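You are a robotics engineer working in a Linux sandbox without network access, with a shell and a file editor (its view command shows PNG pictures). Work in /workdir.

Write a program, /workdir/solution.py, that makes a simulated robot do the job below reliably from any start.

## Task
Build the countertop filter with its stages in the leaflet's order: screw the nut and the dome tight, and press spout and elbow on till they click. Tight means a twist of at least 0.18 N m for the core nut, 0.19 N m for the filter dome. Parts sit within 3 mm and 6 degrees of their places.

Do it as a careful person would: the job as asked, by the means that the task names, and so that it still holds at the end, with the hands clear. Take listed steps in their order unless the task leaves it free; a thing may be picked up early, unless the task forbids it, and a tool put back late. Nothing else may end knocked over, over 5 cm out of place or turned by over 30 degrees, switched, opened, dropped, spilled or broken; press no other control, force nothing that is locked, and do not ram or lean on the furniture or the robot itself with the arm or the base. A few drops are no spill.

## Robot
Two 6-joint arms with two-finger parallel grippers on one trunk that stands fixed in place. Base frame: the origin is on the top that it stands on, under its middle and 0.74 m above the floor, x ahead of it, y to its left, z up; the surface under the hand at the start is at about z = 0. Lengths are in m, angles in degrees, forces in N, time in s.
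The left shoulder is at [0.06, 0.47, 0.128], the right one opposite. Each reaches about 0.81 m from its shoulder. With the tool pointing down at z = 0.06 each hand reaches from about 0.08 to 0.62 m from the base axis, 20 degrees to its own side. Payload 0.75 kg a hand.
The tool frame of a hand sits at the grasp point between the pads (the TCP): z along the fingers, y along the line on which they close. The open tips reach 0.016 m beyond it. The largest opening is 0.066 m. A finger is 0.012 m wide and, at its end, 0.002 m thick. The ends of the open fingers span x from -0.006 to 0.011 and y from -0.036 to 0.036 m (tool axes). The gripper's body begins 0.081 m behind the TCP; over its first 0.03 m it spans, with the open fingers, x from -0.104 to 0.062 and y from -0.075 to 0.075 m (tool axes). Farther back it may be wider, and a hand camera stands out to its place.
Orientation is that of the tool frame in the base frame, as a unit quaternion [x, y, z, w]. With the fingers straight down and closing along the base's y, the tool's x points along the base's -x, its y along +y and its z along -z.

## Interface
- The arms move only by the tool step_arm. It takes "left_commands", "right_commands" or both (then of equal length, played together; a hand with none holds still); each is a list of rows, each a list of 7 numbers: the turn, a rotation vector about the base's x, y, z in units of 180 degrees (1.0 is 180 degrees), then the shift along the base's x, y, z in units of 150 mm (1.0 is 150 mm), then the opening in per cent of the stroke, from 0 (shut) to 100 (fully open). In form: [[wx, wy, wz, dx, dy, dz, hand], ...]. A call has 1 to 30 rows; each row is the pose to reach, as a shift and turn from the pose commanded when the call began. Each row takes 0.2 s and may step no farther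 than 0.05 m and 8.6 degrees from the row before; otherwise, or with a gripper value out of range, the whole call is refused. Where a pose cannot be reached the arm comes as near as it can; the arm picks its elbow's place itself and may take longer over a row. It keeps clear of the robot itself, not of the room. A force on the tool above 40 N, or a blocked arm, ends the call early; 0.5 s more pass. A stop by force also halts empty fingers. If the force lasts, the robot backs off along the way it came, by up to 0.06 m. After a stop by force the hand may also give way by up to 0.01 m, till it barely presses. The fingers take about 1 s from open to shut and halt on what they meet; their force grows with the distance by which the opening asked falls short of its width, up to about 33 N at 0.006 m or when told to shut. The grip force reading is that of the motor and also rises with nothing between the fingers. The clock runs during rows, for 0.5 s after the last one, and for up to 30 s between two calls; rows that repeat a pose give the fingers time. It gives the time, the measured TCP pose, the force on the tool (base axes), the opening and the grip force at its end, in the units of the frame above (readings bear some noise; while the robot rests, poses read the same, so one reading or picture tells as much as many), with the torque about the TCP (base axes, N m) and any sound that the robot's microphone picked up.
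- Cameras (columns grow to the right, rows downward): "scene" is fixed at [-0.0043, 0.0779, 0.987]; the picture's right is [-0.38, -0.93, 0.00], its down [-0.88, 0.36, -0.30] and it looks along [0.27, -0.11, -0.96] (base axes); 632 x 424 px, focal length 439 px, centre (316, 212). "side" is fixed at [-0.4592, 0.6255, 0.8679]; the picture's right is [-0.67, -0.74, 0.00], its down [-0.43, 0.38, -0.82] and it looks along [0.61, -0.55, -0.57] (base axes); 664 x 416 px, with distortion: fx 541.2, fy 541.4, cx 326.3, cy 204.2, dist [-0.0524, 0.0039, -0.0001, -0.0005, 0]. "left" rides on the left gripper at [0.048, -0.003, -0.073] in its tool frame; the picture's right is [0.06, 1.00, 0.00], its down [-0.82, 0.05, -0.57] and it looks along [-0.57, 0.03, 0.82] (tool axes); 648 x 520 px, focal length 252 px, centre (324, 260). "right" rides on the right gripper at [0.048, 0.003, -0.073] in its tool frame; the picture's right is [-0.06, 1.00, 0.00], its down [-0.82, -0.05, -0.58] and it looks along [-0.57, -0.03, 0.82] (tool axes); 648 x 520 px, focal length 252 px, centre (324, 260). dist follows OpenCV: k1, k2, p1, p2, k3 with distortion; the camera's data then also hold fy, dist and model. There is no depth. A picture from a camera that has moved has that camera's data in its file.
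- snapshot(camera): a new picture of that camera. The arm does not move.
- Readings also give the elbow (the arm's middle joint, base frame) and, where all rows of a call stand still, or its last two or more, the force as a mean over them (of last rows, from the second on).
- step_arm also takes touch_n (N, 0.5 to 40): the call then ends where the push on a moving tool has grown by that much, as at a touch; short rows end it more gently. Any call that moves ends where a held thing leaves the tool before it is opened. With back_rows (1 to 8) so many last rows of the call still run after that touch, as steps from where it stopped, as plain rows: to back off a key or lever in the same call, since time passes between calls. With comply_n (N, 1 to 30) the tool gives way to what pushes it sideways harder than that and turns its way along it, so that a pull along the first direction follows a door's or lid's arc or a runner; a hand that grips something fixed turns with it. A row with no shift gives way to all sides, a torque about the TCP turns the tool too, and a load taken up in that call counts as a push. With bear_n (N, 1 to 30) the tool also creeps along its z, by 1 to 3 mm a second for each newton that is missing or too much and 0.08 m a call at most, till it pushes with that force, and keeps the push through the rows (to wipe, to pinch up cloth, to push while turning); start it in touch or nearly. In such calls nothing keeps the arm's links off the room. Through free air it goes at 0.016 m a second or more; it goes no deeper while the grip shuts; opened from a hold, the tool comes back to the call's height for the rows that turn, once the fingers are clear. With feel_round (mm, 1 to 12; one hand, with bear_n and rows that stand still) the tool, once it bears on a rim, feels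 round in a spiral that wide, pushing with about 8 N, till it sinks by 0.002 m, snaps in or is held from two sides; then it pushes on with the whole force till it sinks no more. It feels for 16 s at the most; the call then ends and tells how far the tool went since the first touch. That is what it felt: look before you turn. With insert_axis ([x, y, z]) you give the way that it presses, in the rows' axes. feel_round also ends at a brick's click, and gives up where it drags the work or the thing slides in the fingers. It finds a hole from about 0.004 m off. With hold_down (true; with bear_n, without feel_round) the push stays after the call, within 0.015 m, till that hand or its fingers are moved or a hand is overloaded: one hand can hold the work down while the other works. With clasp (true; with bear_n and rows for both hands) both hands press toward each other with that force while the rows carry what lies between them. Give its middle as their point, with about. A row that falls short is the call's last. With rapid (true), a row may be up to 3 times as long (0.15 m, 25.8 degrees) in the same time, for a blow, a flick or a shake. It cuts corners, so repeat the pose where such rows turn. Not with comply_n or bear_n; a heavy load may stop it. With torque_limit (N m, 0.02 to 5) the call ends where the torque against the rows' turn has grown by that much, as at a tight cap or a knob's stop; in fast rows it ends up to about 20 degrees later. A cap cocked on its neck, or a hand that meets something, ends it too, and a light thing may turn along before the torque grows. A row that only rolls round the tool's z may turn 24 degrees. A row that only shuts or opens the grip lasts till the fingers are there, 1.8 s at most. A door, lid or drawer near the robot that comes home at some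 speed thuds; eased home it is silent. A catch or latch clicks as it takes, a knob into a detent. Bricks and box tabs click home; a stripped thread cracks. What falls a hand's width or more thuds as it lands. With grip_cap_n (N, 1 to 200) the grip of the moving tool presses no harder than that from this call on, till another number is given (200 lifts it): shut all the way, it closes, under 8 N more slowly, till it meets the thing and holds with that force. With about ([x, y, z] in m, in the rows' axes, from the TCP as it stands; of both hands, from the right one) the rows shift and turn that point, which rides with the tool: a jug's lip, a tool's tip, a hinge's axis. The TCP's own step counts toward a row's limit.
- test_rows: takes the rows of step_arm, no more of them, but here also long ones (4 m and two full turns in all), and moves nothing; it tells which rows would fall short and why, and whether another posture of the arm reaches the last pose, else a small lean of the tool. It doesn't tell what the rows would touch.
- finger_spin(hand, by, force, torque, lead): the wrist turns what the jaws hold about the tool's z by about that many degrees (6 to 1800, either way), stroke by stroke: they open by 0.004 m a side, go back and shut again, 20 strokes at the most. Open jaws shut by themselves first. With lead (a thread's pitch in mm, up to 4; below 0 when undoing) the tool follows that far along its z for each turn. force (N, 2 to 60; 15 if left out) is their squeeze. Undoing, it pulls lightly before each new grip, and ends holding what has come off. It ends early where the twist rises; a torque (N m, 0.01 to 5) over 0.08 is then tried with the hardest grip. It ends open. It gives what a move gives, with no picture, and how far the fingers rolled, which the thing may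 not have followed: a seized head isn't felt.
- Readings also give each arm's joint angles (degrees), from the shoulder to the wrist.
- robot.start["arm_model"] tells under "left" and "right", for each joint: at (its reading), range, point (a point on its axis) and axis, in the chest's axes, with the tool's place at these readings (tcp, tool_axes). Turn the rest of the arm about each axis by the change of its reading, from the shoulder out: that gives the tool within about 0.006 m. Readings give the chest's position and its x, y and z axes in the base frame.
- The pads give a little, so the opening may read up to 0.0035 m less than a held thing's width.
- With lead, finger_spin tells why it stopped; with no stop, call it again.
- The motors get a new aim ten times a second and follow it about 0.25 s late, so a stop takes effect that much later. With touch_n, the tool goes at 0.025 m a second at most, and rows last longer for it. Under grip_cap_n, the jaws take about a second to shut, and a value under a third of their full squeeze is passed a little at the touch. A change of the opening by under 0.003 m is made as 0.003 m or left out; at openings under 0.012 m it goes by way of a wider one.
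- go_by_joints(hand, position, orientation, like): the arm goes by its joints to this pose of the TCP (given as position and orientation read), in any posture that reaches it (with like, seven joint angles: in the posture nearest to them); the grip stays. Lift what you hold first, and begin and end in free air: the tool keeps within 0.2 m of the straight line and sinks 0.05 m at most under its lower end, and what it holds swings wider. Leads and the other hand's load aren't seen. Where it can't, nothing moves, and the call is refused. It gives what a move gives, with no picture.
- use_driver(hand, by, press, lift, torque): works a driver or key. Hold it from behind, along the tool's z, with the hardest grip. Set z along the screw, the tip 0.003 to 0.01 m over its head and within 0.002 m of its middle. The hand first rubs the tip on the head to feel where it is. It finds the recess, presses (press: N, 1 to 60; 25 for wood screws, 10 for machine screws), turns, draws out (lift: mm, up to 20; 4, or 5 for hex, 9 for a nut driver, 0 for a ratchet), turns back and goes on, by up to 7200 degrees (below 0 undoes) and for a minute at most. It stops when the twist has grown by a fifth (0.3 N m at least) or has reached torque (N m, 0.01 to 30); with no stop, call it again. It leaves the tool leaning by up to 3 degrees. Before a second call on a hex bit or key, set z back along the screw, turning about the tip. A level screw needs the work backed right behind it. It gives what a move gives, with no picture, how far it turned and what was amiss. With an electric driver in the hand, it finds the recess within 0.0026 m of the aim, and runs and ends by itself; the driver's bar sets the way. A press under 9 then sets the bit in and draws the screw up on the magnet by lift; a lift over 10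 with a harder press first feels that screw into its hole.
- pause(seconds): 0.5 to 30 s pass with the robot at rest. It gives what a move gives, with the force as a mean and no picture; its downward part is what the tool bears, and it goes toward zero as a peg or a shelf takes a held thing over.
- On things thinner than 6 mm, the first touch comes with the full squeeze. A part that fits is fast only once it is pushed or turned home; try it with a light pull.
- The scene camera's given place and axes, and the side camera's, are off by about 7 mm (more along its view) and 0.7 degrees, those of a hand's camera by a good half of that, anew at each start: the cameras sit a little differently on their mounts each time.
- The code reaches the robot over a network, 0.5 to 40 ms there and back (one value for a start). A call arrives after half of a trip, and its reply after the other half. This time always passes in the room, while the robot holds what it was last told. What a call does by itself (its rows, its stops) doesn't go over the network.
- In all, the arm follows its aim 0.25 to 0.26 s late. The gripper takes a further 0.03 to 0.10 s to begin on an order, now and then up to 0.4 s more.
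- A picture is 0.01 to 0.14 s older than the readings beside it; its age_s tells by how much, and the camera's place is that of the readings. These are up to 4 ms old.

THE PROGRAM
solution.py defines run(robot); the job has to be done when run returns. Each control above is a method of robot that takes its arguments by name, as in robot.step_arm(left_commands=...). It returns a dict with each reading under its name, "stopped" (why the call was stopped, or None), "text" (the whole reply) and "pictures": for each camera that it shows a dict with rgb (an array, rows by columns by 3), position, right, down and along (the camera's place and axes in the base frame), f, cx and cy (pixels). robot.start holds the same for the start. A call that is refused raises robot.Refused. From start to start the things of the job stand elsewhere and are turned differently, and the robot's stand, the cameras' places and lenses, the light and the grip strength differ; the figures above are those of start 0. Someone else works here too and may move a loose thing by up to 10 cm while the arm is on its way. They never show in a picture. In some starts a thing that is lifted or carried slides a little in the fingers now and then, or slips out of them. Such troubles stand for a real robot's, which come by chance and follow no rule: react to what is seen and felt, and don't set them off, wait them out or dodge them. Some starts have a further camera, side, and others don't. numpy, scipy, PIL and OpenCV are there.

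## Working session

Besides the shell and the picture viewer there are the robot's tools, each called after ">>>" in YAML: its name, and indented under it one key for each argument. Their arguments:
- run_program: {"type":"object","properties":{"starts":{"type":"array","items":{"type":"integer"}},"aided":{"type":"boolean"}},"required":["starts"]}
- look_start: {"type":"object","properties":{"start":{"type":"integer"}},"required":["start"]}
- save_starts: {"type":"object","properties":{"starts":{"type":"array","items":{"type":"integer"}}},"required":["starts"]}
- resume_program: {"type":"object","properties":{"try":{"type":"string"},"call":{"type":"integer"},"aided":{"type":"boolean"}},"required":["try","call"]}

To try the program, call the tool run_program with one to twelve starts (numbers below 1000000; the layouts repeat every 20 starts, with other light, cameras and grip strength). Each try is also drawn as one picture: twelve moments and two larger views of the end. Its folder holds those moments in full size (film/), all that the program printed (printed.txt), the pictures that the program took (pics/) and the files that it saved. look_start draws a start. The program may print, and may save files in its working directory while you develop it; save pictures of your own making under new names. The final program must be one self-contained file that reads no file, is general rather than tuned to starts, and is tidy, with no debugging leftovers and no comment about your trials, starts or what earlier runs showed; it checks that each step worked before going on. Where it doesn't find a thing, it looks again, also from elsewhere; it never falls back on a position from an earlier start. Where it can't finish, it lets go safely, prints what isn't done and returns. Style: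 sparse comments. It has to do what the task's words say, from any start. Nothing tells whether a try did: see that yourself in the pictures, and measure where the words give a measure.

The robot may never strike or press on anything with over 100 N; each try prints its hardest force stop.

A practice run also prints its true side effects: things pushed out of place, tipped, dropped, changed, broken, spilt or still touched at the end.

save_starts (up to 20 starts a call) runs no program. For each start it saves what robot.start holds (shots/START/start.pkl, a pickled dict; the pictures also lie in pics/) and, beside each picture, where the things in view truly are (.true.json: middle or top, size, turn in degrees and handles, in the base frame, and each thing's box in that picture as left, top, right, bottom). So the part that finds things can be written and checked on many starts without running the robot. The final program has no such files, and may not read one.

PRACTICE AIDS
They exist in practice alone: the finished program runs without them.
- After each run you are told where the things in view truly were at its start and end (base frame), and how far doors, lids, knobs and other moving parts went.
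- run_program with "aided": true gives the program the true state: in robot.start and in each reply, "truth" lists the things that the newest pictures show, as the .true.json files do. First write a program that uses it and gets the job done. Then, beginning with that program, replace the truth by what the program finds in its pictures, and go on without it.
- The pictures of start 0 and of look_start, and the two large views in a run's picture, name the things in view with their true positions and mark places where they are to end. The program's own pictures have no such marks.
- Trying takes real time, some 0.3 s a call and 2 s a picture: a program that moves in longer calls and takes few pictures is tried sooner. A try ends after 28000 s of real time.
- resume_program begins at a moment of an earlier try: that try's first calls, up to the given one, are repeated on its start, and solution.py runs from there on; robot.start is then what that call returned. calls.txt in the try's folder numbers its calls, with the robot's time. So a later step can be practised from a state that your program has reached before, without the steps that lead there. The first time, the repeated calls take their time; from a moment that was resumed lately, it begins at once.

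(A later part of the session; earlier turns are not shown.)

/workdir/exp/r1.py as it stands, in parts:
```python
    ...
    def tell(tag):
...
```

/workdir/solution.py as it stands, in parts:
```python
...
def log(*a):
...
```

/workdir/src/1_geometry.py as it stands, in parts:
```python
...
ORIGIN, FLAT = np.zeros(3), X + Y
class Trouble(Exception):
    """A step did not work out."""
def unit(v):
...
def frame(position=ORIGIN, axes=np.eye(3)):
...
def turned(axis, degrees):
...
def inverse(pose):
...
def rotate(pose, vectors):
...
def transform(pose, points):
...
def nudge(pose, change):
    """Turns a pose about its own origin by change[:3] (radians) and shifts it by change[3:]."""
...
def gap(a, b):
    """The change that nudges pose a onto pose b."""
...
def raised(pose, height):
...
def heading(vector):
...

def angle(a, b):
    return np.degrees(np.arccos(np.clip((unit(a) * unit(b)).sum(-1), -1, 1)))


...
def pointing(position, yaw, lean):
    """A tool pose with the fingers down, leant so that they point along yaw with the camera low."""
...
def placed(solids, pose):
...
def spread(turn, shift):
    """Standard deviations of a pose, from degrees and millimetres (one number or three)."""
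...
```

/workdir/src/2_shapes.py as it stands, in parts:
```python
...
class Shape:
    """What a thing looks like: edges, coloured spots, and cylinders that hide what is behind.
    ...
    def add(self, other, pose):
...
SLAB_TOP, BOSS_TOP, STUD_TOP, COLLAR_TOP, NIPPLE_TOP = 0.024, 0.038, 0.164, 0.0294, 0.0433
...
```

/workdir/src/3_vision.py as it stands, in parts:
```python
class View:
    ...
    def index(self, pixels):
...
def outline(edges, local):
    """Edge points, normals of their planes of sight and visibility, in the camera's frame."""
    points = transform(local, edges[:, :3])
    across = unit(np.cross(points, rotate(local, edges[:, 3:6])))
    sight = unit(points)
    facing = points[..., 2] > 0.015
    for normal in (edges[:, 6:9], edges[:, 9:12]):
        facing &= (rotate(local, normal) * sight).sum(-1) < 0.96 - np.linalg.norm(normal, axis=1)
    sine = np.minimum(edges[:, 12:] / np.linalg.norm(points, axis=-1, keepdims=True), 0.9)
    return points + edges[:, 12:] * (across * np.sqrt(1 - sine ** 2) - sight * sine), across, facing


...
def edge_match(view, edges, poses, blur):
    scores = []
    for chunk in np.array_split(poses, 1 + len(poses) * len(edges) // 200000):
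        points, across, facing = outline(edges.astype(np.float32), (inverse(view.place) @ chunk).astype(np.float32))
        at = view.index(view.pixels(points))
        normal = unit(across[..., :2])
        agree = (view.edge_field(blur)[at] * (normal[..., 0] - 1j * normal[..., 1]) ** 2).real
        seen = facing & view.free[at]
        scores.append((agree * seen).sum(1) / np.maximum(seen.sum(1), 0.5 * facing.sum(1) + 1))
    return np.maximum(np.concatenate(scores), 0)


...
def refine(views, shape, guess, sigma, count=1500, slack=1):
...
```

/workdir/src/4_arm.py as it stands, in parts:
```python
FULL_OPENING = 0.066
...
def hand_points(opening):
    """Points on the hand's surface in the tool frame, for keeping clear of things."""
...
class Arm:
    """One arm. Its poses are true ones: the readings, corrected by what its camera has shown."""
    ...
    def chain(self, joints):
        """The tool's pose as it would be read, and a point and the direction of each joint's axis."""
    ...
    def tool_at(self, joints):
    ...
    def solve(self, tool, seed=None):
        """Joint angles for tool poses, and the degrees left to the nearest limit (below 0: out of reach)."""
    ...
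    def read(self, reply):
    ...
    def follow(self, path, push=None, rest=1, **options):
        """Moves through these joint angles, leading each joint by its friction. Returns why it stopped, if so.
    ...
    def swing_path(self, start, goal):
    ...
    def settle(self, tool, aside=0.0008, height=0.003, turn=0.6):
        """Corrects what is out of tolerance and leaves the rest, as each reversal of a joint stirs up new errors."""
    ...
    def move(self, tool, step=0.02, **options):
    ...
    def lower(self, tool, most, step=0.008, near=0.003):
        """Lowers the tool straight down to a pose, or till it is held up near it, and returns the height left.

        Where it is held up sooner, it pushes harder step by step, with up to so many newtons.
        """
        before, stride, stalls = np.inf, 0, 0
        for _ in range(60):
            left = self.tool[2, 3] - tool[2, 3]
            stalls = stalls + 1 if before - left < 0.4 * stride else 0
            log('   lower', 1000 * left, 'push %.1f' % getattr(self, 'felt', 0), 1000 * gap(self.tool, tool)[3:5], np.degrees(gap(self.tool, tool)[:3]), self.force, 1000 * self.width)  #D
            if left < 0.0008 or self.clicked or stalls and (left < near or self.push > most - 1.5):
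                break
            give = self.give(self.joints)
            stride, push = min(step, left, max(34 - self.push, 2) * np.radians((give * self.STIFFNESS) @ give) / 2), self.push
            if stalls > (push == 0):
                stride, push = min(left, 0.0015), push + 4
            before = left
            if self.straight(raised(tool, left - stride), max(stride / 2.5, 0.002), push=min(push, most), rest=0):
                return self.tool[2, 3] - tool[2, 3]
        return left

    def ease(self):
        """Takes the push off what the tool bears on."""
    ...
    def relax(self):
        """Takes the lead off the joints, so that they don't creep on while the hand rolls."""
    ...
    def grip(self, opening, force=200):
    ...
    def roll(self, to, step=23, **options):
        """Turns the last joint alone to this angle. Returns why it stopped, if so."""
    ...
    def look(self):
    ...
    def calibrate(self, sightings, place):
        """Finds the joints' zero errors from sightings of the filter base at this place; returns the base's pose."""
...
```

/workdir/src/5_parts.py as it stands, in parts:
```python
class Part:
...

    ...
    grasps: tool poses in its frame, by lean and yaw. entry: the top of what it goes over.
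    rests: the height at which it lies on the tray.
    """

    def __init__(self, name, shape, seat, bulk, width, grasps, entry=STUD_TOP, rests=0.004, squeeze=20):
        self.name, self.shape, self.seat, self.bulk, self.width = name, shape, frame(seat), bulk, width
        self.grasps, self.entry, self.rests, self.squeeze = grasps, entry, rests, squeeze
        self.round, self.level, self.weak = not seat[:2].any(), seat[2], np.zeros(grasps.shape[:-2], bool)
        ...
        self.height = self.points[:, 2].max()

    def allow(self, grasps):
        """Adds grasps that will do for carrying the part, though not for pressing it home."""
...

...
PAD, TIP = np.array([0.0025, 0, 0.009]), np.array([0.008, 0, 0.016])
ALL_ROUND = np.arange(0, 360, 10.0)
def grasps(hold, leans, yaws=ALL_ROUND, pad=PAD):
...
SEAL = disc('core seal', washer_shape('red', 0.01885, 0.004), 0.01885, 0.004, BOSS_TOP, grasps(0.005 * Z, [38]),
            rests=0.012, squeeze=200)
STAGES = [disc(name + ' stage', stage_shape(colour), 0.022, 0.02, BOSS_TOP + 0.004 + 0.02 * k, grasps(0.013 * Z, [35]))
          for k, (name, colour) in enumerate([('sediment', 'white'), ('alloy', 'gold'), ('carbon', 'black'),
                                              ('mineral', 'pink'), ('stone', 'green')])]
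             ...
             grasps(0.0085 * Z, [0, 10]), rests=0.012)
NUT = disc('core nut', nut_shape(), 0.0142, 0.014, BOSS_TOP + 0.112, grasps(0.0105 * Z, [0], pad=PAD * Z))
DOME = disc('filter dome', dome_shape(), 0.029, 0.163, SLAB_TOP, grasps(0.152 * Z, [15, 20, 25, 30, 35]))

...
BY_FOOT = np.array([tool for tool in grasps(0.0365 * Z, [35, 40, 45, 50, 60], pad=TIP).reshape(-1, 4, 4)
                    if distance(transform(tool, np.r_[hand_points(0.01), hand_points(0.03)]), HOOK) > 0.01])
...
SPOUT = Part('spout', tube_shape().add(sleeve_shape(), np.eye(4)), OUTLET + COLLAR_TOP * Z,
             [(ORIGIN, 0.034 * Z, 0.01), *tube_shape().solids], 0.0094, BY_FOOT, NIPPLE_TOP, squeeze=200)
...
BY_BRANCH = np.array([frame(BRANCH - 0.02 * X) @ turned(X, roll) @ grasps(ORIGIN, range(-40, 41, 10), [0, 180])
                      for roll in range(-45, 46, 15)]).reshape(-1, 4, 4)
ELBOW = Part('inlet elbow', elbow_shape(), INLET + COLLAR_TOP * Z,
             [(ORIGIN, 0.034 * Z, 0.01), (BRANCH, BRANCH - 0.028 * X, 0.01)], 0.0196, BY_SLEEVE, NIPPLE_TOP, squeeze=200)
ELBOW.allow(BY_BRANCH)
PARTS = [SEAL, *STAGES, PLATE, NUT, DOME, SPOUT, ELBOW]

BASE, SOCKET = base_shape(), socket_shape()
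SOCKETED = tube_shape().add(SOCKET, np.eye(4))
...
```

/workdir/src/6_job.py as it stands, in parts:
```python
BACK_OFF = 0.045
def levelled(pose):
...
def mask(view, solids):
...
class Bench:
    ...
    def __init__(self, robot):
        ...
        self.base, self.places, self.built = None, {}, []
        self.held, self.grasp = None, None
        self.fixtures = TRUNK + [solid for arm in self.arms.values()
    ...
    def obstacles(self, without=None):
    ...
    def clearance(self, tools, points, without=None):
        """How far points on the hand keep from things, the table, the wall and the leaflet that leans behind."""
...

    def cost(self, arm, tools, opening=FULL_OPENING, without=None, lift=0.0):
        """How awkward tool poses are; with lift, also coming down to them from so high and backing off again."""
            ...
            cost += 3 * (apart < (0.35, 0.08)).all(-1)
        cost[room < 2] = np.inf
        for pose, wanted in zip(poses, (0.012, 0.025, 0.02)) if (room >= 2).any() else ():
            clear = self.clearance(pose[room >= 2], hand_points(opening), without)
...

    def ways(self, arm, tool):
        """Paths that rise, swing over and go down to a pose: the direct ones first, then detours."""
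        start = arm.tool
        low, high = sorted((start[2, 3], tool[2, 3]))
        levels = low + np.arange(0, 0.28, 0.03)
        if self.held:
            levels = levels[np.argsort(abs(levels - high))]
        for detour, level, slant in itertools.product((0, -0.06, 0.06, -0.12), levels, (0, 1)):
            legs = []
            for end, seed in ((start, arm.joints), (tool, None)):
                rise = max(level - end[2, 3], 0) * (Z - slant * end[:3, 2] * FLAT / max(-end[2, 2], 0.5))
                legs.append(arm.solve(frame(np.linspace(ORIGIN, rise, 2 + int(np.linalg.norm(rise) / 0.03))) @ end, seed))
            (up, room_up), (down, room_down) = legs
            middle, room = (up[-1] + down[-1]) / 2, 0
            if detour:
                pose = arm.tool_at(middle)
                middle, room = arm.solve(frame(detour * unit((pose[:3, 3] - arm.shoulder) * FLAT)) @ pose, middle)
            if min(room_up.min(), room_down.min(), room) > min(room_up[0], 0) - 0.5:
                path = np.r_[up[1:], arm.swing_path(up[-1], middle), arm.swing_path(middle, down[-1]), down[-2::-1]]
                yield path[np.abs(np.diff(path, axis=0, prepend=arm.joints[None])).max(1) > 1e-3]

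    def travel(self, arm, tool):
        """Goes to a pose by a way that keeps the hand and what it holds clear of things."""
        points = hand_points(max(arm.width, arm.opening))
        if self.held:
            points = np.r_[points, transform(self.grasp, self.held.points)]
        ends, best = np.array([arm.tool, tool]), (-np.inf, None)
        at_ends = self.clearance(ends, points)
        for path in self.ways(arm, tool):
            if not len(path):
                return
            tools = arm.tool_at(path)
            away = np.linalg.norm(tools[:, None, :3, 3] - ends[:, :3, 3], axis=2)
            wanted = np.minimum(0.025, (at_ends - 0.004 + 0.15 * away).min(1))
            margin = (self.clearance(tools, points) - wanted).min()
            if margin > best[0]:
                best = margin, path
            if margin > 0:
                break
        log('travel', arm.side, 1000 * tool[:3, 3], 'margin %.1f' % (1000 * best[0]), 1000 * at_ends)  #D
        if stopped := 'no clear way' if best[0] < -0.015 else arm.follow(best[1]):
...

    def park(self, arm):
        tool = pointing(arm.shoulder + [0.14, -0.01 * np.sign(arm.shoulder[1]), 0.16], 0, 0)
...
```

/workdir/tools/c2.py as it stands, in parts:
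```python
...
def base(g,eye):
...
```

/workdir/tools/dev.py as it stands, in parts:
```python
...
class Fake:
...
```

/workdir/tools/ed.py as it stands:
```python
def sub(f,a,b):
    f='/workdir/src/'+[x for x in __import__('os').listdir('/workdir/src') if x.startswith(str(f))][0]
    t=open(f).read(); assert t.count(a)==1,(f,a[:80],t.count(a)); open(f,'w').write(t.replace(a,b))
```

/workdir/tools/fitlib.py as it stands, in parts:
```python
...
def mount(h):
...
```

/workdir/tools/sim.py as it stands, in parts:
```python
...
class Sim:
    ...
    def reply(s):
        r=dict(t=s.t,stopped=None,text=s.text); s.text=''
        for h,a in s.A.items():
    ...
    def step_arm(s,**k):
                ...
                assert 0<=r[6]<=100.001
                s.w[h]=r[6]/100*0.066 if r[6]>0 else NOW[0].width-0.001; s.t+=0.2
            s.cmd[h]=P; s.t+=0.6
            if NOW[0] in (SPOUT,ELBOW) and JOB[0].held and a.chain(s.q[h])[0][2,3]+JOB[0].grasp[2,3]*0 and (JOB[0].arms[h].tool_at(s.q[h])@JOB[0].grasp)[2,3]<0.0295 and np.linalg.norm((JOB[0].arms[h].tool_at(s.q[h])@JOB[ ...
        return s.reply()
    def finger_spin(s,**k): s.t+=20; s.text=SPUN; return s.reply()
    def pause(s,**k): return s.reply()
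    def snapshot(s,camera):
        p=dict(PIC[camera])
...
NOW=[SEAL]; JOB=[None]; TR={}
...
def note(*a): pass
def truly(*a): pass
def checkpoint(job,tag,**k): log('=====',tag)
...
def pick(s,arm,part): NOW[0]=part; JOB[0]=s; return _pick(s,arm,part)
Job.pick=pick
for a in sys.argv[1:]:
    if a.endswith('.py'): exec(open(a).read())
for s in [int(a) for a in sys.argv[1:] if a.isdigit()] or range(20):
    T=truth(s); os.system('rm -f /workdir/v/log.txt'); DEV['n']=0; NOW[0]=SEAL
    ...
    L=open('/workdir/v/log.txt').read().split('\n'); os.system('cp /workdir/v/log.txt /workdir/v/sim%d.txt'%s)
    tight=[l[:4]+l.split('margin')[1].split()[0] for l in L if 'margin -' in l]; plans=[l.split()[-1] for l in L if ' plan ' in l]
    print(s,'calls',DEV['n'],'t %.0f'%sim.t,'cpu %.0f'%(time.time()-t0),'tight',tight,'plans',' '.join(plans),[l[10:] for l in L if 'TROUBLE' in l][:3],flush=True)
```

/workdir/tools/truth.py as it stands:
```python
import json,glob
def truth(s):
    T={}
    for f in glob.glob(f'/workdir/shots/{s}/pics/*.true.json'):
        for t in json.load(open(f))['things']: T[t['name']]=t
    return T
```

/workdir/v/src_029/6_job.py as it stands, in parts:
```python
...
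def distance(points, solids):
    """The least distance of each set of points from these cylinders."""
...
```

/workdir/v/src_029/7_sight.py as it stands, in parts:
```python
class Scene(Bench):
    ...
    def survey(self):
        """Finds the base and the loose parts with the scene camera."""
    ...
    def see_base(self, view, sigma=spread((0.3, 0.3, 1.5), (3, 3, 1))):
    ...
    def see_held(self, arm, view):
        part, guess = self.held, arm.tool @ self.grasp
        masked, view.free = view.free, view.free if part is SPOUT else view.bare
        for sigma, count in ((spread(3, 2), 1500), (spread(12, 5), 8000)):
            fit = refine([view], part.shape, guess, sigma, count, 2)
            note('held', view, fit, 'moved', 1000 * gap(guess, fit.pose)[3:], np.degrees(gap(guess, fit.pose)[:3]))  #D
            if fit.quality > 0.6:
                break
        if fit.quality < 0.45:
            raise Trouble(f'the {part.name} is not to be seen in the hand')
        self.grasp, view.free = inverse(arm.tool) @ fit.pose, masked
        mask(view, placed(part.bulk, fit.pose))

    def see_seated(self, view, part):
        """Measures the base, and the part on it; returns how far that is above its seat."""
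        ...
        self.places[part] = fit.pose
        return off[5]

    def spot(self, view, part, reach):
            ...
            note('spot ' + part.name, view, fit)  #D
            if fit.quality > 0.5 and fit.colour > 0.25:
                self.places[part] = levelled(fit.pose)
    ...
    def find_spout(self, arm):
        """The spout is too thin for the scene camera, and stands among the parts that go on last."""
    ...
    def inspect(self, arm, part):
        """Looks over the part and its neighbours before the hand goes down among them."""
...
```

```bash
cd /workdir; cat > src/8_work.py <<'EOF'


SHOULDER = 0.148


class Handling(Scene):
    """Takes parts up and brings them to the base."""

    def plan(self, arm, part):
        """The grasp that suits both the part's place and its seat."""
        there = self.cost(arm, self.base @ part.seat @ part.grasps, part.width + 0.01, part, part.entry + 0.015 - part.level)
        cost = self.cost(arm, self.places[part] @ part.grasps, part.width + 0.02, part, 0.05) + 1.5 * part.weak
        cost += there.min(1, keepdims=True) if part.round else there
        log('plan', part.name, np.unravel_index(cost.argmin(), cost.shape), cost.min())  #D
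        if cost.min() > 20:
            raise Trouble(f'there is no room to grasp the {part.name}')
        self.firm = not part.weak.flat[cost.argmin()]
        return part.grasps.reshape(-1, 4, 4)[cost.argmin()]

    def pick(self, arm, part):
        self.inspect(arm, part)
        grasp = self.plan(arm, part)
        arm.opening = min(part.width + 0.022, FULL_OPENING)
        hover = max(0.022, part.height + 0.008 - transform(grasp, TIP)[2])
        stand_off = grasp @ frame(-0.05 * Z) if part is SPOUT else raised(grasp, hover)
        for _ in range(3):
            guess = self.places[part]
            self.travel(arm, guess @ stand_off)
            view = arm.look()
            shape, sigma = SOCKETED if part is SPOUT else part.shape, spread((1, 1, 0.01 if part.round else 4), 3)
            fit = refine([view], shape, guess, sigma)
            note(part.name, view, fit, 'moved', 1000 * gap(guess, fit.pose)[3:])  #D
            if fit.quality < 0.55:
                raise Trouble(f'the {part.name} is not where it was')
            self.places[part] = fit.pose if part is SPOUT else levelled(fit.pose)
            if np.linalg.norm(gap(guess, fit.pose)[3:]) < 0.006:
                break
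        if part is not SPOUT:
            arm.settle(self.places[part] @ raised(stand_off, -0.008), 0.001, 0.004)
        self.close_on(arm, part, grasp)
        arm.move(raised(arm.tool, 0.045 if part is SPOUT else 0.025), 0.01, rest=0)

    def close_on(self, arm, part, grasp):
        goal = self.places[part] @ grasp
        if part is SPOUT:
            arm.settle(goal @ frame(-0.04 * Z), 0.0015, 0.004)
            arm.move(goal @ frame(-0.006 * Z), 0.012)
        if arm.lower(goal, 6) > 0.004:
            raise Trouble(f'the fingers are held up above the {part.name}')
        arm.settle(goal, 0.001, 0.002, 1)
        arm.grip(0, part.squeeze)
        log('gripped', 1000 * arm.width, arm.reply[arm.side + '_gripper_force'])  #D
        if not -0.005 < arm.width - part.width < 0.003:
            raise Trouble(f'the fingers did not close on the {part.name}')
        self.held, self.grasp = part, inverse(arm.tool) @ self.places.pop(part)

    def over(self, level, yaw=0.0):
        """The tool pose that holds the part over its seat at this height; a round one with the hand along yaw."""
        part, tool = self.held, inverse(self.grasp)
        if part.round:
            tool = turned(Z, yaw - facing(tool) - heading(self.base[:, 0])) @ tool
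        return raised(self.base @ part.seat @ tool, level - part.level)

    def misplaced(self, arm):
        """How far the held part is beside its seat's axis, how high it is above the base, and how much it leans."""
        pose = inverse(self.base) @ arm.tool @ self.grasp
        return np.linalg.norm(pose[:2, 3] - self.held.seat[:2, 3]), pose[2, 3], angle(pose[:3, 2], Z)

    def see_both(self, arm):
        view = arm.look()
        self.see_held(arm, view)
        self.see_base(view)
        log('   misplaced', np.array(self.misplaced(arm)) * [1000, 1000, 1])  #D

    def centre(self, arm, level, yaw, within):
        for _ in range(4):
            arm.settle(self.over(level, yaw), min(within, 0.0008), 0.002)
            self.see_both(arm)
            aside, _, lean = self.misplaced(arm)
            if aside < within and lean < 1.5:
                break

    def approach(self, arm, within):
        """Brings the held part just above what it goes over. Returns the hand's yaw there."""
        part = self.held
        tools = self.over(part.level, ALL_ROUND if part.round else 0).reshape(-1, 4, 4)
        yaw = ALL_ROUND[self.cost(arm, tools, part.width + 0.01, part, part.entry + 0.015 - part.level).argmin()]
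        tool = self.over(part.entry + 0.015, yaw)
        away = rotate(tool, arm.mount[:3, 3]) if part.round else rotate(self.base, part.seat[:3, 3])
        shares = np.array([1, 0.7, 0.4, 0])
        tools = frame(np.outer(shares, (0.05 if part is DOME else 0.02) * unit(away * FLAT))) @ tool
        self.travel(arm, tools[(self.cost(arm, tools, part.width, part) - 2 * shares).argmin()])
        self.see_both(arm)
        self.centre(arm, part.entry + 0.006, yaw, within)
        checkpoint(self, part.name + ' above', yaw=yaw)  #D
        return yaw

    def thread(self, arm, level, yaw, most, hop=0.0014):
        """Lowers the held part to this height. Where it is held up, it is lifted and tried a little aside."""
        ahead = unit(rotate(arm.tool, -arm.mount[:3, 3]) * FLAT)
        across, left = np.cross(Z, ahead), 0
        for shift in hop * np.array([ORIGIN, ahead, -ahead, across, -across]):
            goal = frame(shift) @ self.over(level, yaw)
            if left:
                arm.ease()
                arm.settle(raised(goal, left + 0.004), 0.0006, 0.002)
            if (left := arm.lower(goal, most)) < 0.004:
                self.base = frame(shift) @ self.base
                return
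        raise Trouble(f'the {self.held.name} is held up above its seat')

    def release(self, arm, play=0.012):
        arm.ease()
        self.places[self.held] = arm.tool @ self.grasp
        arm.grip(min(self.held.width + play, FULL_OPENING))
        self.held = None

    def back_off(self, arm, length=BACK_OFF):
        """Draws the hand back along its fingers, and leans it on the way if it can't get there otherwise."""
        tools = arm.tool @ turned(Y, np.arange(0, -31, -10)) @ frame(-length * Z)
        arm.move(tools[(arm.solve(tools, arm.joints)[1] > 0).argmax()], 0.015)

    def come_to(self, arms, part, holds, opening):
        """Brings the best placed arm in front of a part that is on the base. Returns it and its hold."""
        holds = holds.reshape(-1, 4, 4)
        costs = [self.cost(arm, self.places[part] @ holds, opening, part, BACK_OFF) for arm in arms]
        chosen, best = np.unravel_index(np.argmin(costs + np.arange(len(arms))[:, None]), np.shape(costs))
        log('come to', part.name, arms[chosen].side, np.min(costs, 1))  #D
        arm = self.take_turn(arms[chosen])
        arm.opening = max(opening, 0.03)
        self.travel(arm, self.places[part] @ holds[best] @ frame(-BACK_OFF * Z))
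        self.see_seated(arm.look(), part)
        return arm, holds[best]

    def take_turn(self, arm):
        """Gets the other arm out of the way, and this one ready."""
        self.park(next(other for other in self.arms.values() if other is not arm))
        if not arm.calibrated:
            self.calibrate(arm)
        return arm

    def withdraw(self, arm):
        """Gets the hand clear after a step went wrong. What it still holds is lifted off the base."""
        arm.ease()
        if self.held and self.held.width - 0.005 < arm.width < self.held.width + 0.003:
            aside, level, _ = self.misplaced(arm)
            if aside < 0.03 and level < self.held.entry + 0.01:
                arm.move(raised(arm.tool, self.held.entry + 0.015 - level), 0.01)
        elif self.clearance(arm.tool, hand_points(arm.width)) < 0.02:
            arm.grip(min(max(arm.width + 0.012, 0.03), FULL_OPENING))
            self.back_off(arm)
EOF
cat > src/9_job.py <<'EOF'


SNUG, TIGHT = 0.12, 0.26
STROKE = 165


class Job(Handling):
    """Each part is put on, and then made fast."""

    def slide_on(self, arm, part):
        yaw = self.approach(arm, 0.0012)
        self.thread(arm, max(SHOULDER - 0.008, part.level), yaw, 7)
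        arm.lower(self.over(part.level - 0.0005, yaw), 12, 0.025)
        self.release(arm)
        self.back_off(arm)
        self.see_seated(arm.look(), part)

    def push_on(self, arm, part):
        """The seal is a snug fit: it has to meet the core's shoulder squarely."""
        yaw = self.approach(arm, 0.0012)
        self.centre(arm, SHOULDER + 0.005, yaw, 0.0006)
        for most in (10, 18, 25, 32):
            arm.lower(self.over(SHOULDER - 0.014, yaw), most, 0.006)
            self.see_both(arm)
            aside, level, lean = self.misplaced(arm)
            if level < SHOULDER - 0.008 or lean > 4 or aside > 0.0028:
                break
        if level > SHOULDER - 0.008:
            raise Trouble('the seal does not go onto the core')
        arm.lower(self.over(part.level, yaw), 28, 0.018, 0.008)
        self.release(arm)

    def press_down(self, arm, part):
        """Presses on a disc with a fingertip on either side of the core, till it is seen to be seated."""
        if part is not SEAL and self.places[part][2, 3] - self.base[2, 3] < part.level + 0.002:
            return
        yaw = facing(arm.tool)
        for ahead in (0, 0.002, -0.002):
            tool = pointing(self.base[:3, 3], yaw, 38) @ frame(-TIP - ahead * X)
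            top = self.places[part][2, 3] - self.base[2, 3] + part.height
            arm.settle(raised(tool, top + 0.008), 0.001)
            arm.grip(0.022)
            arm.lower(raised(tool, part.level + part.height - 0.004), 25, 0.008, 0)
            self.places[part] = raised(self.base @ part.seat, transform(arm.tool, TIP)[2] - part.level - part.height)
            arm.ease()
            arm.opening = 0.05
            self.back_off(arm)
            if self.see_seated(arm.look(), part) < 0.0018:
                return
        raise Trouble(f'the {part.name} does not go down')

    def set_nut(self, arm, part):
        yaw = self.approach(arm, 0.001)
        self.thread(arm, part.level + 0.006, yaw, 5)
        arm.relax()
        arm.roll(STROKE, torque_limit=SNUG)
        tell(arm, 'started')  #D
        self.release(arm, 0.028)

    def set_dome(self, arm, part):
        yaw = self.approach(arm, 0.001)
        self.thread(arm, SHOULDER - 0.014, yaw, 6)
        for level in (0.115, 0.05):
            arm.lower(self.over(level, yaw), 6, 0.025)
            self.see_both(arm)
        self.thread(arm, part.level + 0.005, yaw, 6)
        self.release(arm)

    def stand_over(self, arm, part):
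        """Centres the open hand upright on the nut or the dome. Returns how far that is above its seat."""
        left = self.see_seated(arm.look(), part)
        hold = transform(self.places[part], (part.turning - left) * Z)
        arm.settle(pointing(hold, facing(arm.tool), 0), 0.001, 0.003, 1.0)
        arm.relax()
        return left

    def turn(self, arm, part, final):
        """One stroke clockwise, ending open. Returns whether it was stopped by the twist."""
        opening = arm.opening
        arm.grip(0, 200 if final else 12)
        tell(arm, 'grip')  #D
        if abs(arm.width - part.width) > 0.005:
            raise Trouble(f'the fingers did not close on the {part.name}')
        if final:
            arm.move(arm.tool, push=12)
            stopped = arm.roll(arm.joints[5] + 40, 2, torque_limit=TIGHT)
        else:
            stopped = arm.roll(STROKE, torque_limit=SNUG)
        tell(arm, 'turned')  #D
        arm.relax()
        arm.grip(opening)
        truly(self.robot, arm.side, part.name, 'filter base')  #D
        return 'torque' in (stopped or '')

    def tighten(self, arm, part):
        """Turns quickly with a light grip till the part seats, then slowly with a firm one up to the twist."""
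        self.stand_over(arm, part)
        snug = False
        for _ in range(16):
            if not snug or arm.joints[5] > STROKE - 40:
                arm.roll(arm.joints[5] - 180 if snug else -STROKE)
            left = self.stand_over(arm, part)
            final = snug and left < 0.002
            if final: checkpoint(self, part.name + ' snug')  #D
            snug = self.turn(arm, part, final)
            if final and snug:
                arm.roll(0)
                left = self.see_seated(arm.look(), part)
                self.back_off(arm)
                if left < 0.002:
                    return
                break
        raise Trouble(f'the {part.name} does not get tight')

    def plug_on(self, arm, part):
        self.approach(arm, 0.001)
        arm.clicked = False
        self.thread(arm, part.level + 0.002, 0, 7)
        truly(self.robot, arm.side, part.name, 'filter base')  #D
        self.push_home(arm, part, 32 if self.firm else 9)

    def push_home(self, arm, part, most):
        arm.lower(self.over(part.level - 0.008), most, 0.004, 0)
        self.release(arm, 0.02 if part is SPOUT else 0.012)
        self.places[part] = self.base @ part.seat
        self.back_off(arm)
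        self.see_seated(arm.look(), part)
        truly(self.robot, arm.side, part.name, 'filter base')  #D

    def press_home(self, arm, part):
        """Till it has clicked, presses on the spout's sleeve or on top of the elbow, with either hand."""
        arms = [arm, self.arms['left']]
        for _ in range(2):
            if arm.clicked:
                break
            checkpoint(self, part.name + ' loose')  #D
            arm, hold = self.come_to(arms, part, BY_FOOT if part is SPOUT else ON_TOP, 0.03 if part is SPOUT else 0)
            arm.clicked = False
            if part is SPOUT:
                self.close_on(arm, part, hold)
                self.push_home(arm, part, 32)
            else:
                arm.grip(0, 10)
                arm.settle(raised(self.places[part] @ hold, 0.006), 0.001)
                arm.lower(raised(self.base @ part.seat @ hold, -0.006), 32, 0.004, 0)
                arm.ease()
                arm.opening = 0.04
                self.back_off(arm)
                self.see_seated(arm.look(), part)
                truly(self.robot, arm.side, part.name, 'filter base')  #D
        if not arm.clicked:
            raise Trouble(f'the {part.name} does not click')

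    def install(self, part):
        arm = self.arms['left' if part in (SEAL, *STAGES) else 'right']
        put_on, make_fast = {
            SEAL: (self.push_on, self.press_down), NUT: (self.set_nut, self.tighten), DOME: (self.set_dome, self.tighten),
            SPOUT: (self.plug_on, self.press_home), ELBOW: (self.plug_on, self.press_home),
        }.get(part, (self.slide_on, self.press_down))
        for attempt in range(ATTEMPTS):
            try:
                if attempt:
                    for hand in self.arms.values():
                        self.withdraw(hand)
                    if self.held and not self.held.width - 0.005 < arm.width < self.held.width + 0.003:
                        self.held = None
                    self.survey()
                self.take_turn(arm)
                if arm.side == 'right' and not (SPOUT in self.places or SPOUT in self.built or self.held):
                    self.find_spout(arm)
                if not self.held:
                    checkpoint(self, part.name)  #D
                    self.pick(arm, part)
                put_on(arm, part)
                make_fast(arm, part)
                self.places.pop(part)
                return self.built.append(part)
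            except Trouble as trouble:
                log('TROUBLE', trouble)  #D
        raise Trouble(f'the {part.name} could not be fitted')


ATTEMPTS = 4


def run(robot):
    job = Job(robot)
    try:
        job.survey()
        for part in PARTS:
            job.install(part)
        for arm in job.arms.values():
            job.park(arm)
    except Trouble as trouble:
        print('Not done:', trouble)
EOF
cat > /tmp/e.py <<'EOF'
exec(open('/workdir/tools/ed.py').read())
sub(1,"def angle(a, b):","""def facing(tool):
    \"\"\"The yaw of a hand whose fingers close on a level line.\"\"\"
    return heading(tool[..., :, 1]) - 90


def angle(a, b):""")
sub(3,"facing = points[..., 2] > 0.015","shows = points[..., 2] > 0.015")
sub(3,"facing &= (rotate","shows &= (rotate")
sub(3,"sight * sine), across, facing","sight * sine), across, shows")
sub(3,"points, across, facing = outline","points, across, shows = outline")
sub(3,"seen = facing & view","seen = shows & view")
sub(3,"0.5 * facing.sum(1)","0.5 * shows.sum(1)")
sub(5,"""    rests: the height at which it lies on the tray.
""","""    rests: the height at which it lies on the tray. turning: the hand's height on it for screwing.
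""")
sub(5,"entry=STUD_TOP, rests=0.004, squeeze=20):","entry=STUD_TOP, rests=0.004, squeeze=20, turning=0.0):")
sub(5,"self.grasps, self.entry, self.rests, self.squeeze = grasps, entry, rests, squeeze","self.grasps, self.entry, self.rests, self.squeeze, self.turning = grasps, entry, rests, squeeze, turning")
sub(5,"grasps(0.0105 * Z, [0], pad=PAD * Z))","grasps(0.0105 * Z, [0], pad=PAD * Z),\n           turning=0.021)")
sub(5,"[15, 20, 25, 30, 35]))","[15, 20, 25, 30, 35]),\n            turning=0.16)")
sub(5,"ELBOW.allow(BY_BRANCH)\n","ELBOW.allow(BY_BRANCH)\nON_TOP = grasps(0.034 * Z, [15, 20, 25, 35], pad=TIP)\n")
sub(6,"self.held, self.grasp = None, None","self.held, self.grasp, self.firm = None, None, False")
sub(7,"""        part, guess = self.held, arm.tool @ self.grasp
        masked, view.free = view.free, view.free if part is SPOUT else view.bare
        for sigma, count in ((spread(3, 2), 1500), (spread(12, 5), 8000)):
            fit = refine([view], part.shape, guess, sigma, count, 2)
            note('held', view, fit, 'moved', 1000 * gap(guess, fit.pose)[3:], np.degrees(gap(guess, fit.pose)[:3]))  #D
            if fit.quality > 0.6:
                break
        if fit.quality < 0.45:
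            raise Trouble(f'the {part.name} is not to be seen in the hand')
        self.grasp, view.free = inverse(arm.tool) @ fit.pose, masked
        mask(view, placed(part.bulk, fit.pose))
""","""        part, pads = self.held, arm.tool @ frame(PAD)
        shape = Shape(part.shape.roughness).add(part.shape, frame(-PAD) @ self.grasp)
        masked, view.free = view.free, view.free if part is SPOUT else view.bare
        for sigma, count in ((spread(3, 2), 1500), (spread(12, 5), 8000)):
            fit = refine([view], shape, pads, sigma, count, 2)
            note('held', view, fit, 'moved', 1000 * gap(pads, fit.pose)[3:], np.degrees(gap(pads, fit.pose)[:3]))  #D
            if fit.quality > 0.6:
                break
        if fit.quality < 0.45:
            raise Trouble(f'the {part.name} is not to be seen in the hand')
        self.grasp, view.free = inverse(arm.tool) @ fit.pose @ frame(-PAD) @ self.grasp, masked
        mask(view, placed(part.bulk, arm.tool @ self.grasp))
""")
sub(7,"if fit.quality > 0.5 and fit.colour > 0.25:","if fit.quality > 0.5 and fit.colour > (0.1 if part is ELBOW else 0.25):")
sub(7,"""        return off[5]""","""        return off[5]""")
EOF
python3 /tmp/e.py; sed -i "s/s.text='sound: a click'/s.text='heard: snap'/" tools/sim.py; python3 - <<'EOF'
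t=open('/workdir/tools/sim.py').read()
t=t.replace("r=dict(t=s.t,stopped=None,text=s.text); s.text=''","r=dict(t=s.t,stopped='the torque grew' if 'torque' in s.text else None,text=s.text); s.text=''")
t=t.replace("            s.cmd[h]=P; s.t+=0.6\n","""            s.cmd[h]=P; s.t+=0.6
            if 'torque_limit' in k:
                s.strokes=getattr(s,'strokes',0)+1
                if s.strokes>2: s.text='torque'; JOB[0].places[NOW[0]]=JOB[0].base@NOW[0].seat
                if s.strokes>3: s.strokes=0
""")
t=t.replace("s.w[h]=r[6]/100*0.066 if r[6]>0 else NOW[0].width-0.001","s.w[h]=r[6]/100*0.066 if r[6]>0 else NOW[0].width-0.001")
t=t.replace("if NOW[0] in (SPOUT,ELBOW) and JOB[0].held and","if NOW[0] is ELBOW and not JOB[0].held and k.get('grip_cap_n')==10: s.press=1\n            elif getattr(s,'press',0) and a.chain(s.q[h])[0][2,3]<0.082: s.text='heard: snap'; s.press=0\n            if NOW[0] in (SPOUT,ELBOW) and JOB[0].held and (JOB[0].firm or h=='left' or getattr(JOB[0],'again',0)) and")
t=t.replace("Job.pick=pick","""Job.pick=pick
_ct=Job.come_to
def come_to(s,*a): s.again=NOW[0] is SPOUT; return _ct(s,*a)
Job.come_to=come_to""")
open('/workdir/tools/sim.py','w').write(t)
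EOF
time python3 tools/sim.py 0 10 12 18 3 2>&1 | cut -c1-330
```

```text
Not done: the inlet elbow could not be fitted
0 calls 298 t 554 cpu 16 tight ['259 -22.1', '271 -0.1'] plans 5.42 2.60 2.61 2.24 2.12 2.15 0.77 2.46 0.07 3.00 2.16 2.16 2.16 2.16 ['TROUBLE the right arm did not get there: no clear way', 'TROUBLE the fingers are held up above the inlet elbow', 'TROUBLE the fingers are held up above the inlet elbow']
10 calls 302 t 554 cpu 10 tight [] plans 5.07 1.90 2.10 2.06 2.03 2.05 0.77 2.23 0.16 5.25 2.67 []
Not done: the inlet elbow could not be fitted
12 calls 294 t 536 cpu 12 tight [] plans 5.59 2.76 2.95 2.60 2.27 2.11 0.76 1.53 0.07 2.57 3.91 3.91 3.91 3.91 ['TROUBLE the fingers are held up above the inlet elbow', 'TROUBLE the fingers are held up above the inlet elbow', 'TROUBLE the fingers are held up above the inlet elbow']
Not done: the inlet elbow could not be fitted
18 calls 296 t 539 cpu 11 tight [] plans 5.34 2.45 2.37 2.10 2.07 2.09 0.78 1.90 0.13 3.12 3.76 3.76 3.76 3.76 ['TROUBLE the fingers are held up above the inlet elbow', 'TROUBLE the fingers are held up above the inlet elbow', 'TROUBLE the fingers are held up above the inlet elbow']
Not done: the inlet elbow could not be fitted
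3 calls 299 t 540 cpu 12 tight [] plans 5.71 2.99 4.11 2.94 2.75 2.37 0.79 2.58 0.05 2.51 5.05 5.05 5.05 5.05 ['TROUBLE the fingers are held up above the inlet elbow', 'TROUBLE the fingers are held up above the inlet elbow', 'TROUBLE the fingers are held up above the inlet elbow']
real	1m1.205s
user	0m59.525s
sys	0m1.343s
```

```bash
cd /workdir; cat > /tmp/e.py <<'EOF'
exec(open('/workdir/tools/ed.py').read())
sub(4,"before, stride, stalls = np.inf, 0, 0","before, stride, stalls, clicked = np.inf, 0, 0, self.clicked")
sub(4,"if left < 0.0008 or self.clicked or stalls","if left < 0.0008 or self.clicked > clicked or stalls")
sub(9,"""        self.approach(arm, 0.001)
        arm.clicked = False
""","""        self.approach(arm, 0.001)
""")
sub(9,"""        self.push_home(arm, part, 32 if self.firm else 9)

    def push_home(self, arm, part, most):
        arm.lower(self.over(part.level - 0.008), most, 0.004, 0)
""","""        self.push_home(arm, part, 32 if self.firm else 9)

    def clicked(self):
        return any(arm.clicked for arm in self.arms.values())

    def push_home(self, arm, part, most):
        if not self.clicked():
            arm.lower(self.over(part.level - 0.008), most, 0.004, 0)
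""")
sub(9,"""            if arm.clicked:
                break
""","""            if self.clicked():
                break
""")
sub(9,"""            arm.clicked = False
            if part is SPOUT""","""            if part is SPOUT""")
sub(9,"if not arm.clicked:\n            raise","if not self.clicked():\n            raise")
sub(9,"""        for attempt in range(ATTEMPTS):
""","""        for hand in self.arms.values():
            hand.clicked = False
        for attempt in range(ATTEMPTS):
""")
EOF
python3 /tmp/e.py; awk '$1>=245 && $1<=262' v/sim0.txt | grep -v 'lower\|settle' | cut -c1-200; time python3 tools/sim.py 2>&1 | cut -c1-250
```

```text
245 444.6 ===== filter dome snug
246 445.4 grip [240.08 -60.73 184.01] tilt [0.01 0.05] j5 -15.0 [0 0 0] [0, 0, 0] w 57.0 push 0.0
248 452.0 turned [239.59 -62.   175.91] tilt [-0.45 -1.07] j5 24.7 [0 0 0] [0, 0, 0] w 57.0 push 5.5
252 456.4 ===== spout
252 456.4 travel right [ 339.35 -371.86  275.25] margin 6.3 [ 18.42 114.87]
253 459.8 plan spout (np.int64(3),) 3.00
253 459.8 travel right [ 386.8  -389.47   99.15] margin 1.3 [114.89  26.79]
258 469.4 gripped 8.40 0
259 471.2 travel right [202.89  17.95 112.5 ] margin -22.1 [48.99 15.28]
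259 471.2 TROUBLE the right arm did not get there: no clear way
261 473.2 travel right [ 199.9 -459.9  288.1] margin 12.0 [48.99 37.02]
262 479.2 base [240. -61.   0.] 132.00
262 479.2 inlet elbow [ 258.47 -381.99] [0.6]
262 479.2 travel right [202.89  17.95 112.5 ] margin 1.4 [37.05 15.28]
0 calls 289 t 531 cpu 13 tight ['259 -22.1', '271 -0.1'] plans 5.42 2.60 2.61 2.24 2.12 2.15 0.77 2.46 0.07 3.00 2.16 ['TROUBLE the right arm did not get there: no clear way']
1 calls 293 t 533 cpu 13 tight ['251 -0.5'] plans 4.60 1.91 2.08 2.10 2.05 2.03 1.26 2.86 0.08 5.11 6.65 []
Not done: the inlet elbow could not be fitted
2 calls 284 t 511 cpu 13 tight ['277 -26.6', '280 -31.4', '282 -31.4', '284 -31.4'] plans 5.62 2.80 2.97 2.67 2.33 2.25 0.78 1.63 0.07 2.56 4.81 ['TROUBLE the right arm did not get there: no clear way', 'TROUBLE the right arm did not get there: no cl
Not done: the inlet elbow could not be fitted
3 calls 286 t 514 cpu 12 tight ['279 -34.4', '282 -47.6', '284 -47.6', '286 -47.6'] plans 5.71 2.99 4.11 2.94 2.75 2.37 0.79 2.58 0.05 2.51 5.05 ['TROUBLE the right arm did not get there: no clear way', 'TROUBLE the right arm did not get there: no cl
Not done: the spout could not be fitted
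4 calls 269 t 487 cpu 11 tight ['261 -46.9', '265 -32.1', '267 -32.1', '269 -32.1'] plans 5.22 2.33 2.27 2.18 2.14 2.16 0.92 2.28 0.53 4.48 ['TROUBLE the right arm did not get there: no clear way', 'TROUBLE the right arm did not get there: no clear w
Not done: the inlet elbow could not be fitted
5 calls 281 t 503 cpu 10 tight ['259 -16.9', '263 -1.5', '272 -23.8'] plans 5.31 2.54 2.46 2.18 2.14 2.15 0.76 2.16 0.02 5.48 ['TROUBLE the right arm did not get there: no clear way', 'TROUBLE the right arm did not get there: no clear way', 'TROUBLE 
6 calls 295 t 530 cpu 11 tight ['275 -6.2'] plans 5.31 2.37 2.30 2.12 2.08 2.10 0.76 2.03 0.07 2.88 7.79 []
7 calls 296 t 538 cpu 10 tight [] plans 5.49 2.76 2.80 2.46 2.10 2.09 0.75 2.56 0.07 3.16 4.39 []
8 calls 294 t 532 cpu 16 tight ['252 -2.1'] plans 5.39 2.59 2.62 2.25 2.10 2.12 0.77 2.09 0.08 3.73 4.16 []
9 calls 286 t 527 cpu 12 tight ['259 -14.1'] plans 5.28 2.49 2.41 2.20 2.16 2.17 0.74 1.92 0.02 3.01 2.16 []
10 calls 302 t 554 cpu 10 tight [] plans 5.07 1.90 2.10 2.06 2.03 2.05 0.77 2.23 0.16 5.25 2.67 []
11 calls 295 t 537 cpu 11 tight [] plans 5.33 2.49 2.41 2.12 2.08 2.10 0.75 2.35 0.06 2.67 3.03 []
Not done: the inlet elbow could not be fitted
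12 calls 281 t 508 cpu 14 tight ['274 -36.2', '277 -28.1', '279 -28.1', '281 -28.1'] plans 5.59 2.76 2.95 2.60 2.27 2.11 0.76 1.53 0.07 2.57 3.91 ['TROUBLE the right arm did not get there: no clear way', 'TROUBLE the right arm did not get there: no c
13 calls 298 t 549 cpu 10 tight [] plans 5.17 2.04 2.11 2.06 2.03 2.07 0.76 1.79 0.12 5.80 3.42 []
14 calls 300 t 556 cpu 10 tight [] plans 5.41 2.70 2.61 2.25 2.05 2.06 0.75 2.28 0.06 5.06 3.50 []
15 calls 295 t 536 cpu 16 tight ['252 -6.1', '258 -2.1', '268 -9.5'] plans 5.20 2.23 2.22 2.18 2.14 2.15 0.76 2.48 0.06 2.91 2.92 []
Not done: the spout could not be fitted
16 calls 266 t 485 cpu 11 tight ['258 -51.3', '262 -23.0', '264 -23.0', '266 -23.0'] plans 5.16 2.01 2.21 2.16 2.13 2.14 0.96 2.54 0.62 5.58 ['TROUBLE the right arm did not get there: no clear way', 'TROUBLE the right arm did not get there: no clear 
17 calls 296 t 543 cpu 15 tight ['252 -8.5', '268 -6.7'] plans 5.27 2.44 2.35 2.16 2.13 2.13 0.75 1.81 0.15 2.92 4.01 []
Not done: the inlet elbow could not be fitted
18 calls 284 t 511 cpu 15 tight ['277 -16.4', '280 -22.8', '282 -22.8', '284 -22.8'] plans 5.34 2.45 2.37 2.10 2.07 2.09 0.78 1.90 0.13 3.12 3.76 ['TROUBLE the right arm did not get there: no clear way', 'TROUBLE the right arm did not get there: no c
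Not done: the inlet elbow could not be fitted
19 calls 296 t 533 cpu 12 tight ['253 -1.1'] plans 5.30 2.27 2.20 2.09 2.06 2.08 0.77 2.21 0.08 3.41 5.61 ['TROUBLE the right arm cannot reach that far', 'TROUBLE the right arm cannot reach that far', 'TROUBLE the right arm cannot reach that far']
real	4m6.748s
user	3m59.047s
sys	0m5.349s
```

```bash
cd /workdir; cat > /tmp/e.py <<'EOF'
exec(open('/workdir/tools/ed.py').read())
t=open('/workdir/src/6_job.py').read()
a=t.index("    def ways(self"); b=t.index("    def park(self")
new='''    def ways(self, arm, tool):
        """Paths that rise, swing over and go down to a pose."""
        start = arm.tool
        low, high = sorted((start[2, 3], tool[2, 3]))
        levels = low + np.arange(0, 0.28, 0.03)
        if self.held:
            levels = levels[np.argsort(abs(levels - high))]
        for level, slant in itertools.product(levels, (0, 1)):
            legs = []
            for end, seed in ((start, arm.joints), (tool, None)):
                rise = max(level - end[2, 3], 0) * (Z - slant * end[:3, 2] * FLAT / max(-end[2, 2], 0.5))
                legs.append(arm.solve(frame(np.linspace(ORIGIN, rise, 2 + int(np.linalg.norm(rise) / 0.03))) @ end, seed))
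            (up, room_up), (down, room_down) = legs
            if min(room_up.min(), room_down.min()) > min(room_up[0], 0) - 0.5:
                yield np.r_[up[1:], arm.swing_path(up[-1], down[-1]), down[-2::-1]]

    def detour(self, arm, tool, margin):
        """A path round things, found by growing a tree of random moves from either end."""
        def free(a, b):
            return margin(np.linspace(a, b, 2 * len(arm.swing_path(a, b)) + 2)[1:]) > 0

        random, trees = np.random.default_rng(len(self.shunned)), ([[arm.joints]], [[arm.solve(tool)[0]]])
        for k in range(1200):
            own, other = trees[k % 2], trees[1 - k % 2]
            branch = own[int(len(own) * random.random() ** 0.5)]
            change = random.normal(size=6) * spread(14, 60) * random.uniform(0.2, 1)
            joints, room = arm.solve(nudge(arm.tool_at(branch[-1]), change), branch[-1])
            if room > 1 and free(branch[-1], joints):
                own.append(branch + [joints])
                nearest = other[random.integers(len(other))]
                if free(joints, nearest[-1]):
                    corners = (own[-1] + nearest[::-1])[::-1 if k % 2 else 1]
                    break
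        else:
            return None
        path, here = [], 0
        while here < len(corners) - 1:
            there = next(k for k in range(len(corners) - 1, here, -1) if k == here + 1 or free(corners[here], corners[k]))
            path += [*arm.swing_path(corners[here], corners[there]), corners[there]]
            here = there
        return np.array(path)

    def travel(self, arm, tool):
        """Goes to a pose by a way that keeps the arm and what it holds clear of things."""
        points = hand_points(max(arm.width, arm.opening))
        if self.held:
            points = np.r_[points, transform(self.grasp, self.held.points)]
        ends = np.array([arm.tool, tool])
        at_ends = self.clearance(ends, points)

        def margin(path, most=0.025):
            tools = arm.tool_at(path)
            away = np.linalg.norm(tools[:, None, :3, 3] - ends[:, :3, 3], axis=2)
            wanted = np.minimum(most, (at_ends - 0.004 + 0.15 * away).min(1))
            return min((self.clearance(tools, points) - wanted).min(), self.forearm_room(arm, path).min())

        path = next((path for path in self.ways(arm, tool) if margin(path) > 0), None)
        for most in (0.025, 0.012):
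            if path is None:
                log('   detour', most)  #D
                path = self.detour(arm, tool, lambda path: margin(path, most))
        log('travel', arm.side, 1000 * tool[:3, 3], 'margin %.1f' % (1000 * margin(path) if path is not None else -99), 1000 * at_ends, None if path is None else len(path))  #D
        if stopped := 'no clear way' if path is None else arm.follow(path):
            self.shunned.append(tool)
            raise Trouble(f'the {arm.side} arm did not get there: {stopped}')

'''
open('/workdir/src/6_job.py','w').write(t[:a]+new+t[b:])
sub(6,"    def cost(self, arm,",'''    def forearm_room(self, arm, joints):
        elbow, wrist = np.moveaxis(arm.chain(joints)[1][..., [2, 4], :], -2, 0)
        standing = self.obstacles()[len(self.fixtures):]
        return distance(np.linspace(elbow, wrist, 12, axis=-2), standing) - 0.055

    def cost(self, arm,''')
sub(6,"        cost[room < 2] = np.inf\n","        cost[(room < 2) | (self.forearm_room(arm, joints) < 0.005)] = np.inf\n")
# a path keeps no rows that stand still
sub(6,"                yield np.r_[up[1:], arm.swing_path(up[-1], down[-1]), down[-2::-1]]","""                path = np.r_[up[1:], arm.swing_path(up[-1], down[-1]), down[-2::-1]]
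                yield path[np.r_[np.abs(np.diff(path, axis=0)).max(1) > 1e-3, True]]""")
EOF
python3 /tmp/e.py; sed -i "s/tight=\[l\[:4\]+l.split('margin')\[1\].split()\[0\] for l in L if 'margin -' in l\]/tight=[l[:4]+l.split('margin')[1].split()[0] for l in L if 'margin -' in l]+['D'+L[k+1][:3]+':'+L[k+1].split()[-1] for k,l in enumerate(L) if 'detour' in l]/; s/'plans',' '.join(plans)/'plans',' '.join(plans[-2:])/" tools/sim.py; (python3 tools/sim.py 0 1 2 3 4 5 12 16 18 19 2>&1 | cut -c1-250); python3 - <<'EOF'
exec(open('/workdir/tools/dev.py').read())
a=Arm(Fake(pickle.load(open('/workdir/shots/0/start.pkl','rb'))),'right'); P,pts,ax=a.chain(a.joints); print(pts-P[:3,3], a.limits.T)
EOF
```

```text
0 calls 288 t 540 cpu 17 tight ['D259:44', 'D269:38'] plans 3.00 2.16 []
1 calls 295 t 544 cpu 13 tight ['D252:27', 'D285:60'] plans 5.11 6.65 []
2 calls 299 t 555 cpu 44 tight ['D277:38', 'D289:41'] plans 2.56 4.81 []
3 calls 299 t 560 cpu 116 tight ['277 -10.7', '288 -8.8', 'D277:0.01', 'D277:29', 'D288:0.01', 'D288:80'] plans 2.51 5.05 []
4 calls 297 t 552 cpu 40 tight ['D267:45', 'D277:41'] plans 4.48 2.27 []
5 calls 298 t 554 cpu 28 tight ['D259:46', 'D269:36'] plans 5.48 3.45 []
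12 calls 296 t 554 cpu 60 tight ['D252:21', 'D274:44', 'D286:30'] plans 2.57 3.91 []
16 calls 289 t 539 cpu 18 tight ['D259:40', 'D269:30'] plans 5.58 2.34 []
18 calls 299 t 555 cpu 16 tight ['D277:33'] plans 3.12 3.76 []
Not done: the inlet elbow could not be fitted
19 calls 296 t 544 cpu 12 tight ['D253:25'] plans 3.41 5.61 ['TROUBLE the right arm cannot reach that far', 'TROUBLE the right arm cannot reach that far', 'TROUBLE the right arm cannot reach that far']
[[-0.28 -0.4  -0.16]
 [-0.28 -0.4  -0.12]
 [-0.16 -0.23  0.11]
 [-0.05 -0.07  0.17]
 [ 0.    0.    0.2 ]
 [ 0.    0.    0.09]] [[-175. -104.    2. -175. -105. -175.]
 [ 175.   70.  178.  175.  126.  175.]]
```

```bash
cd /workdir; for s in 3 19; do awk '$1>=268' v/sim$s.txt | grep -v 'lower\|settle' | cut -c1-170 | head -16; done
```

```text
270 494.4 ===== inlet elbow
270 494.4 travel right [ 239.18 -252.41  210.91] margin 8.7 [ 22.82 150.05] 19
271 499.0 plan inlet elbow (np.int64(93),) 5.05
271 499.0 travel right [ 212.32 -258.54   57.88] margin 4.0 [150.08  20.42] 9
276 506.2 gripped 18.60 0
277 507.6    detour 0.03
277 507.6    detour 0.01
277 507.6 travel right [155.04 114.02  88.84] margin -10.7 [29.   15.13] 29
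278 514.2    misplaced [ 0.03 58.28  0.  ]
279 515.2    misplaced [ 0.02 49.3   0.  ]
279 515.2 ===== inlet elbow above
288 526.2 ===== inlet elbow loose
288 526.2 come to inlet elbow left [1.72 0.27]
288 526.2    detour 0.03
288 526.2    detour 0.01
288 526.2 travel right [ 199.9 -460.   288. ] margin -8.8 [21.91 50.  ] 80
268 494.2 ===== inlet elbow
268 494.2 travel right [ 226.71 -436.02  204.95] margin 4.0 [23.15 20.52] 22
269 499.4 plan inlet elbow (np.int64(64),) 5.61
269 499.4 travel right [ 268.61 -366.31   63.17] margin 4.0 [20.58 21.41] 25
275 511.2 gripped 18.60 0
276 512.6 travel right [399.1  -48.75  90.49] margin 4.0 [29. 15.] 52
278 524.6    misplaced [ 7.92 58.36  0.05]
279 525.8    misplaced [ 0.02 49.3   0.05]
279 525.8 ===== inlet elbow above
287 535.4 TROUBLE the right arm cannot reach that far
290 538.2 TROUBLE the right arm cannot reach that far
293 541.0 TROUBLE the right arm cannot reach that far
296 543.8 TROUBLE the right arm cannot reach that far
```

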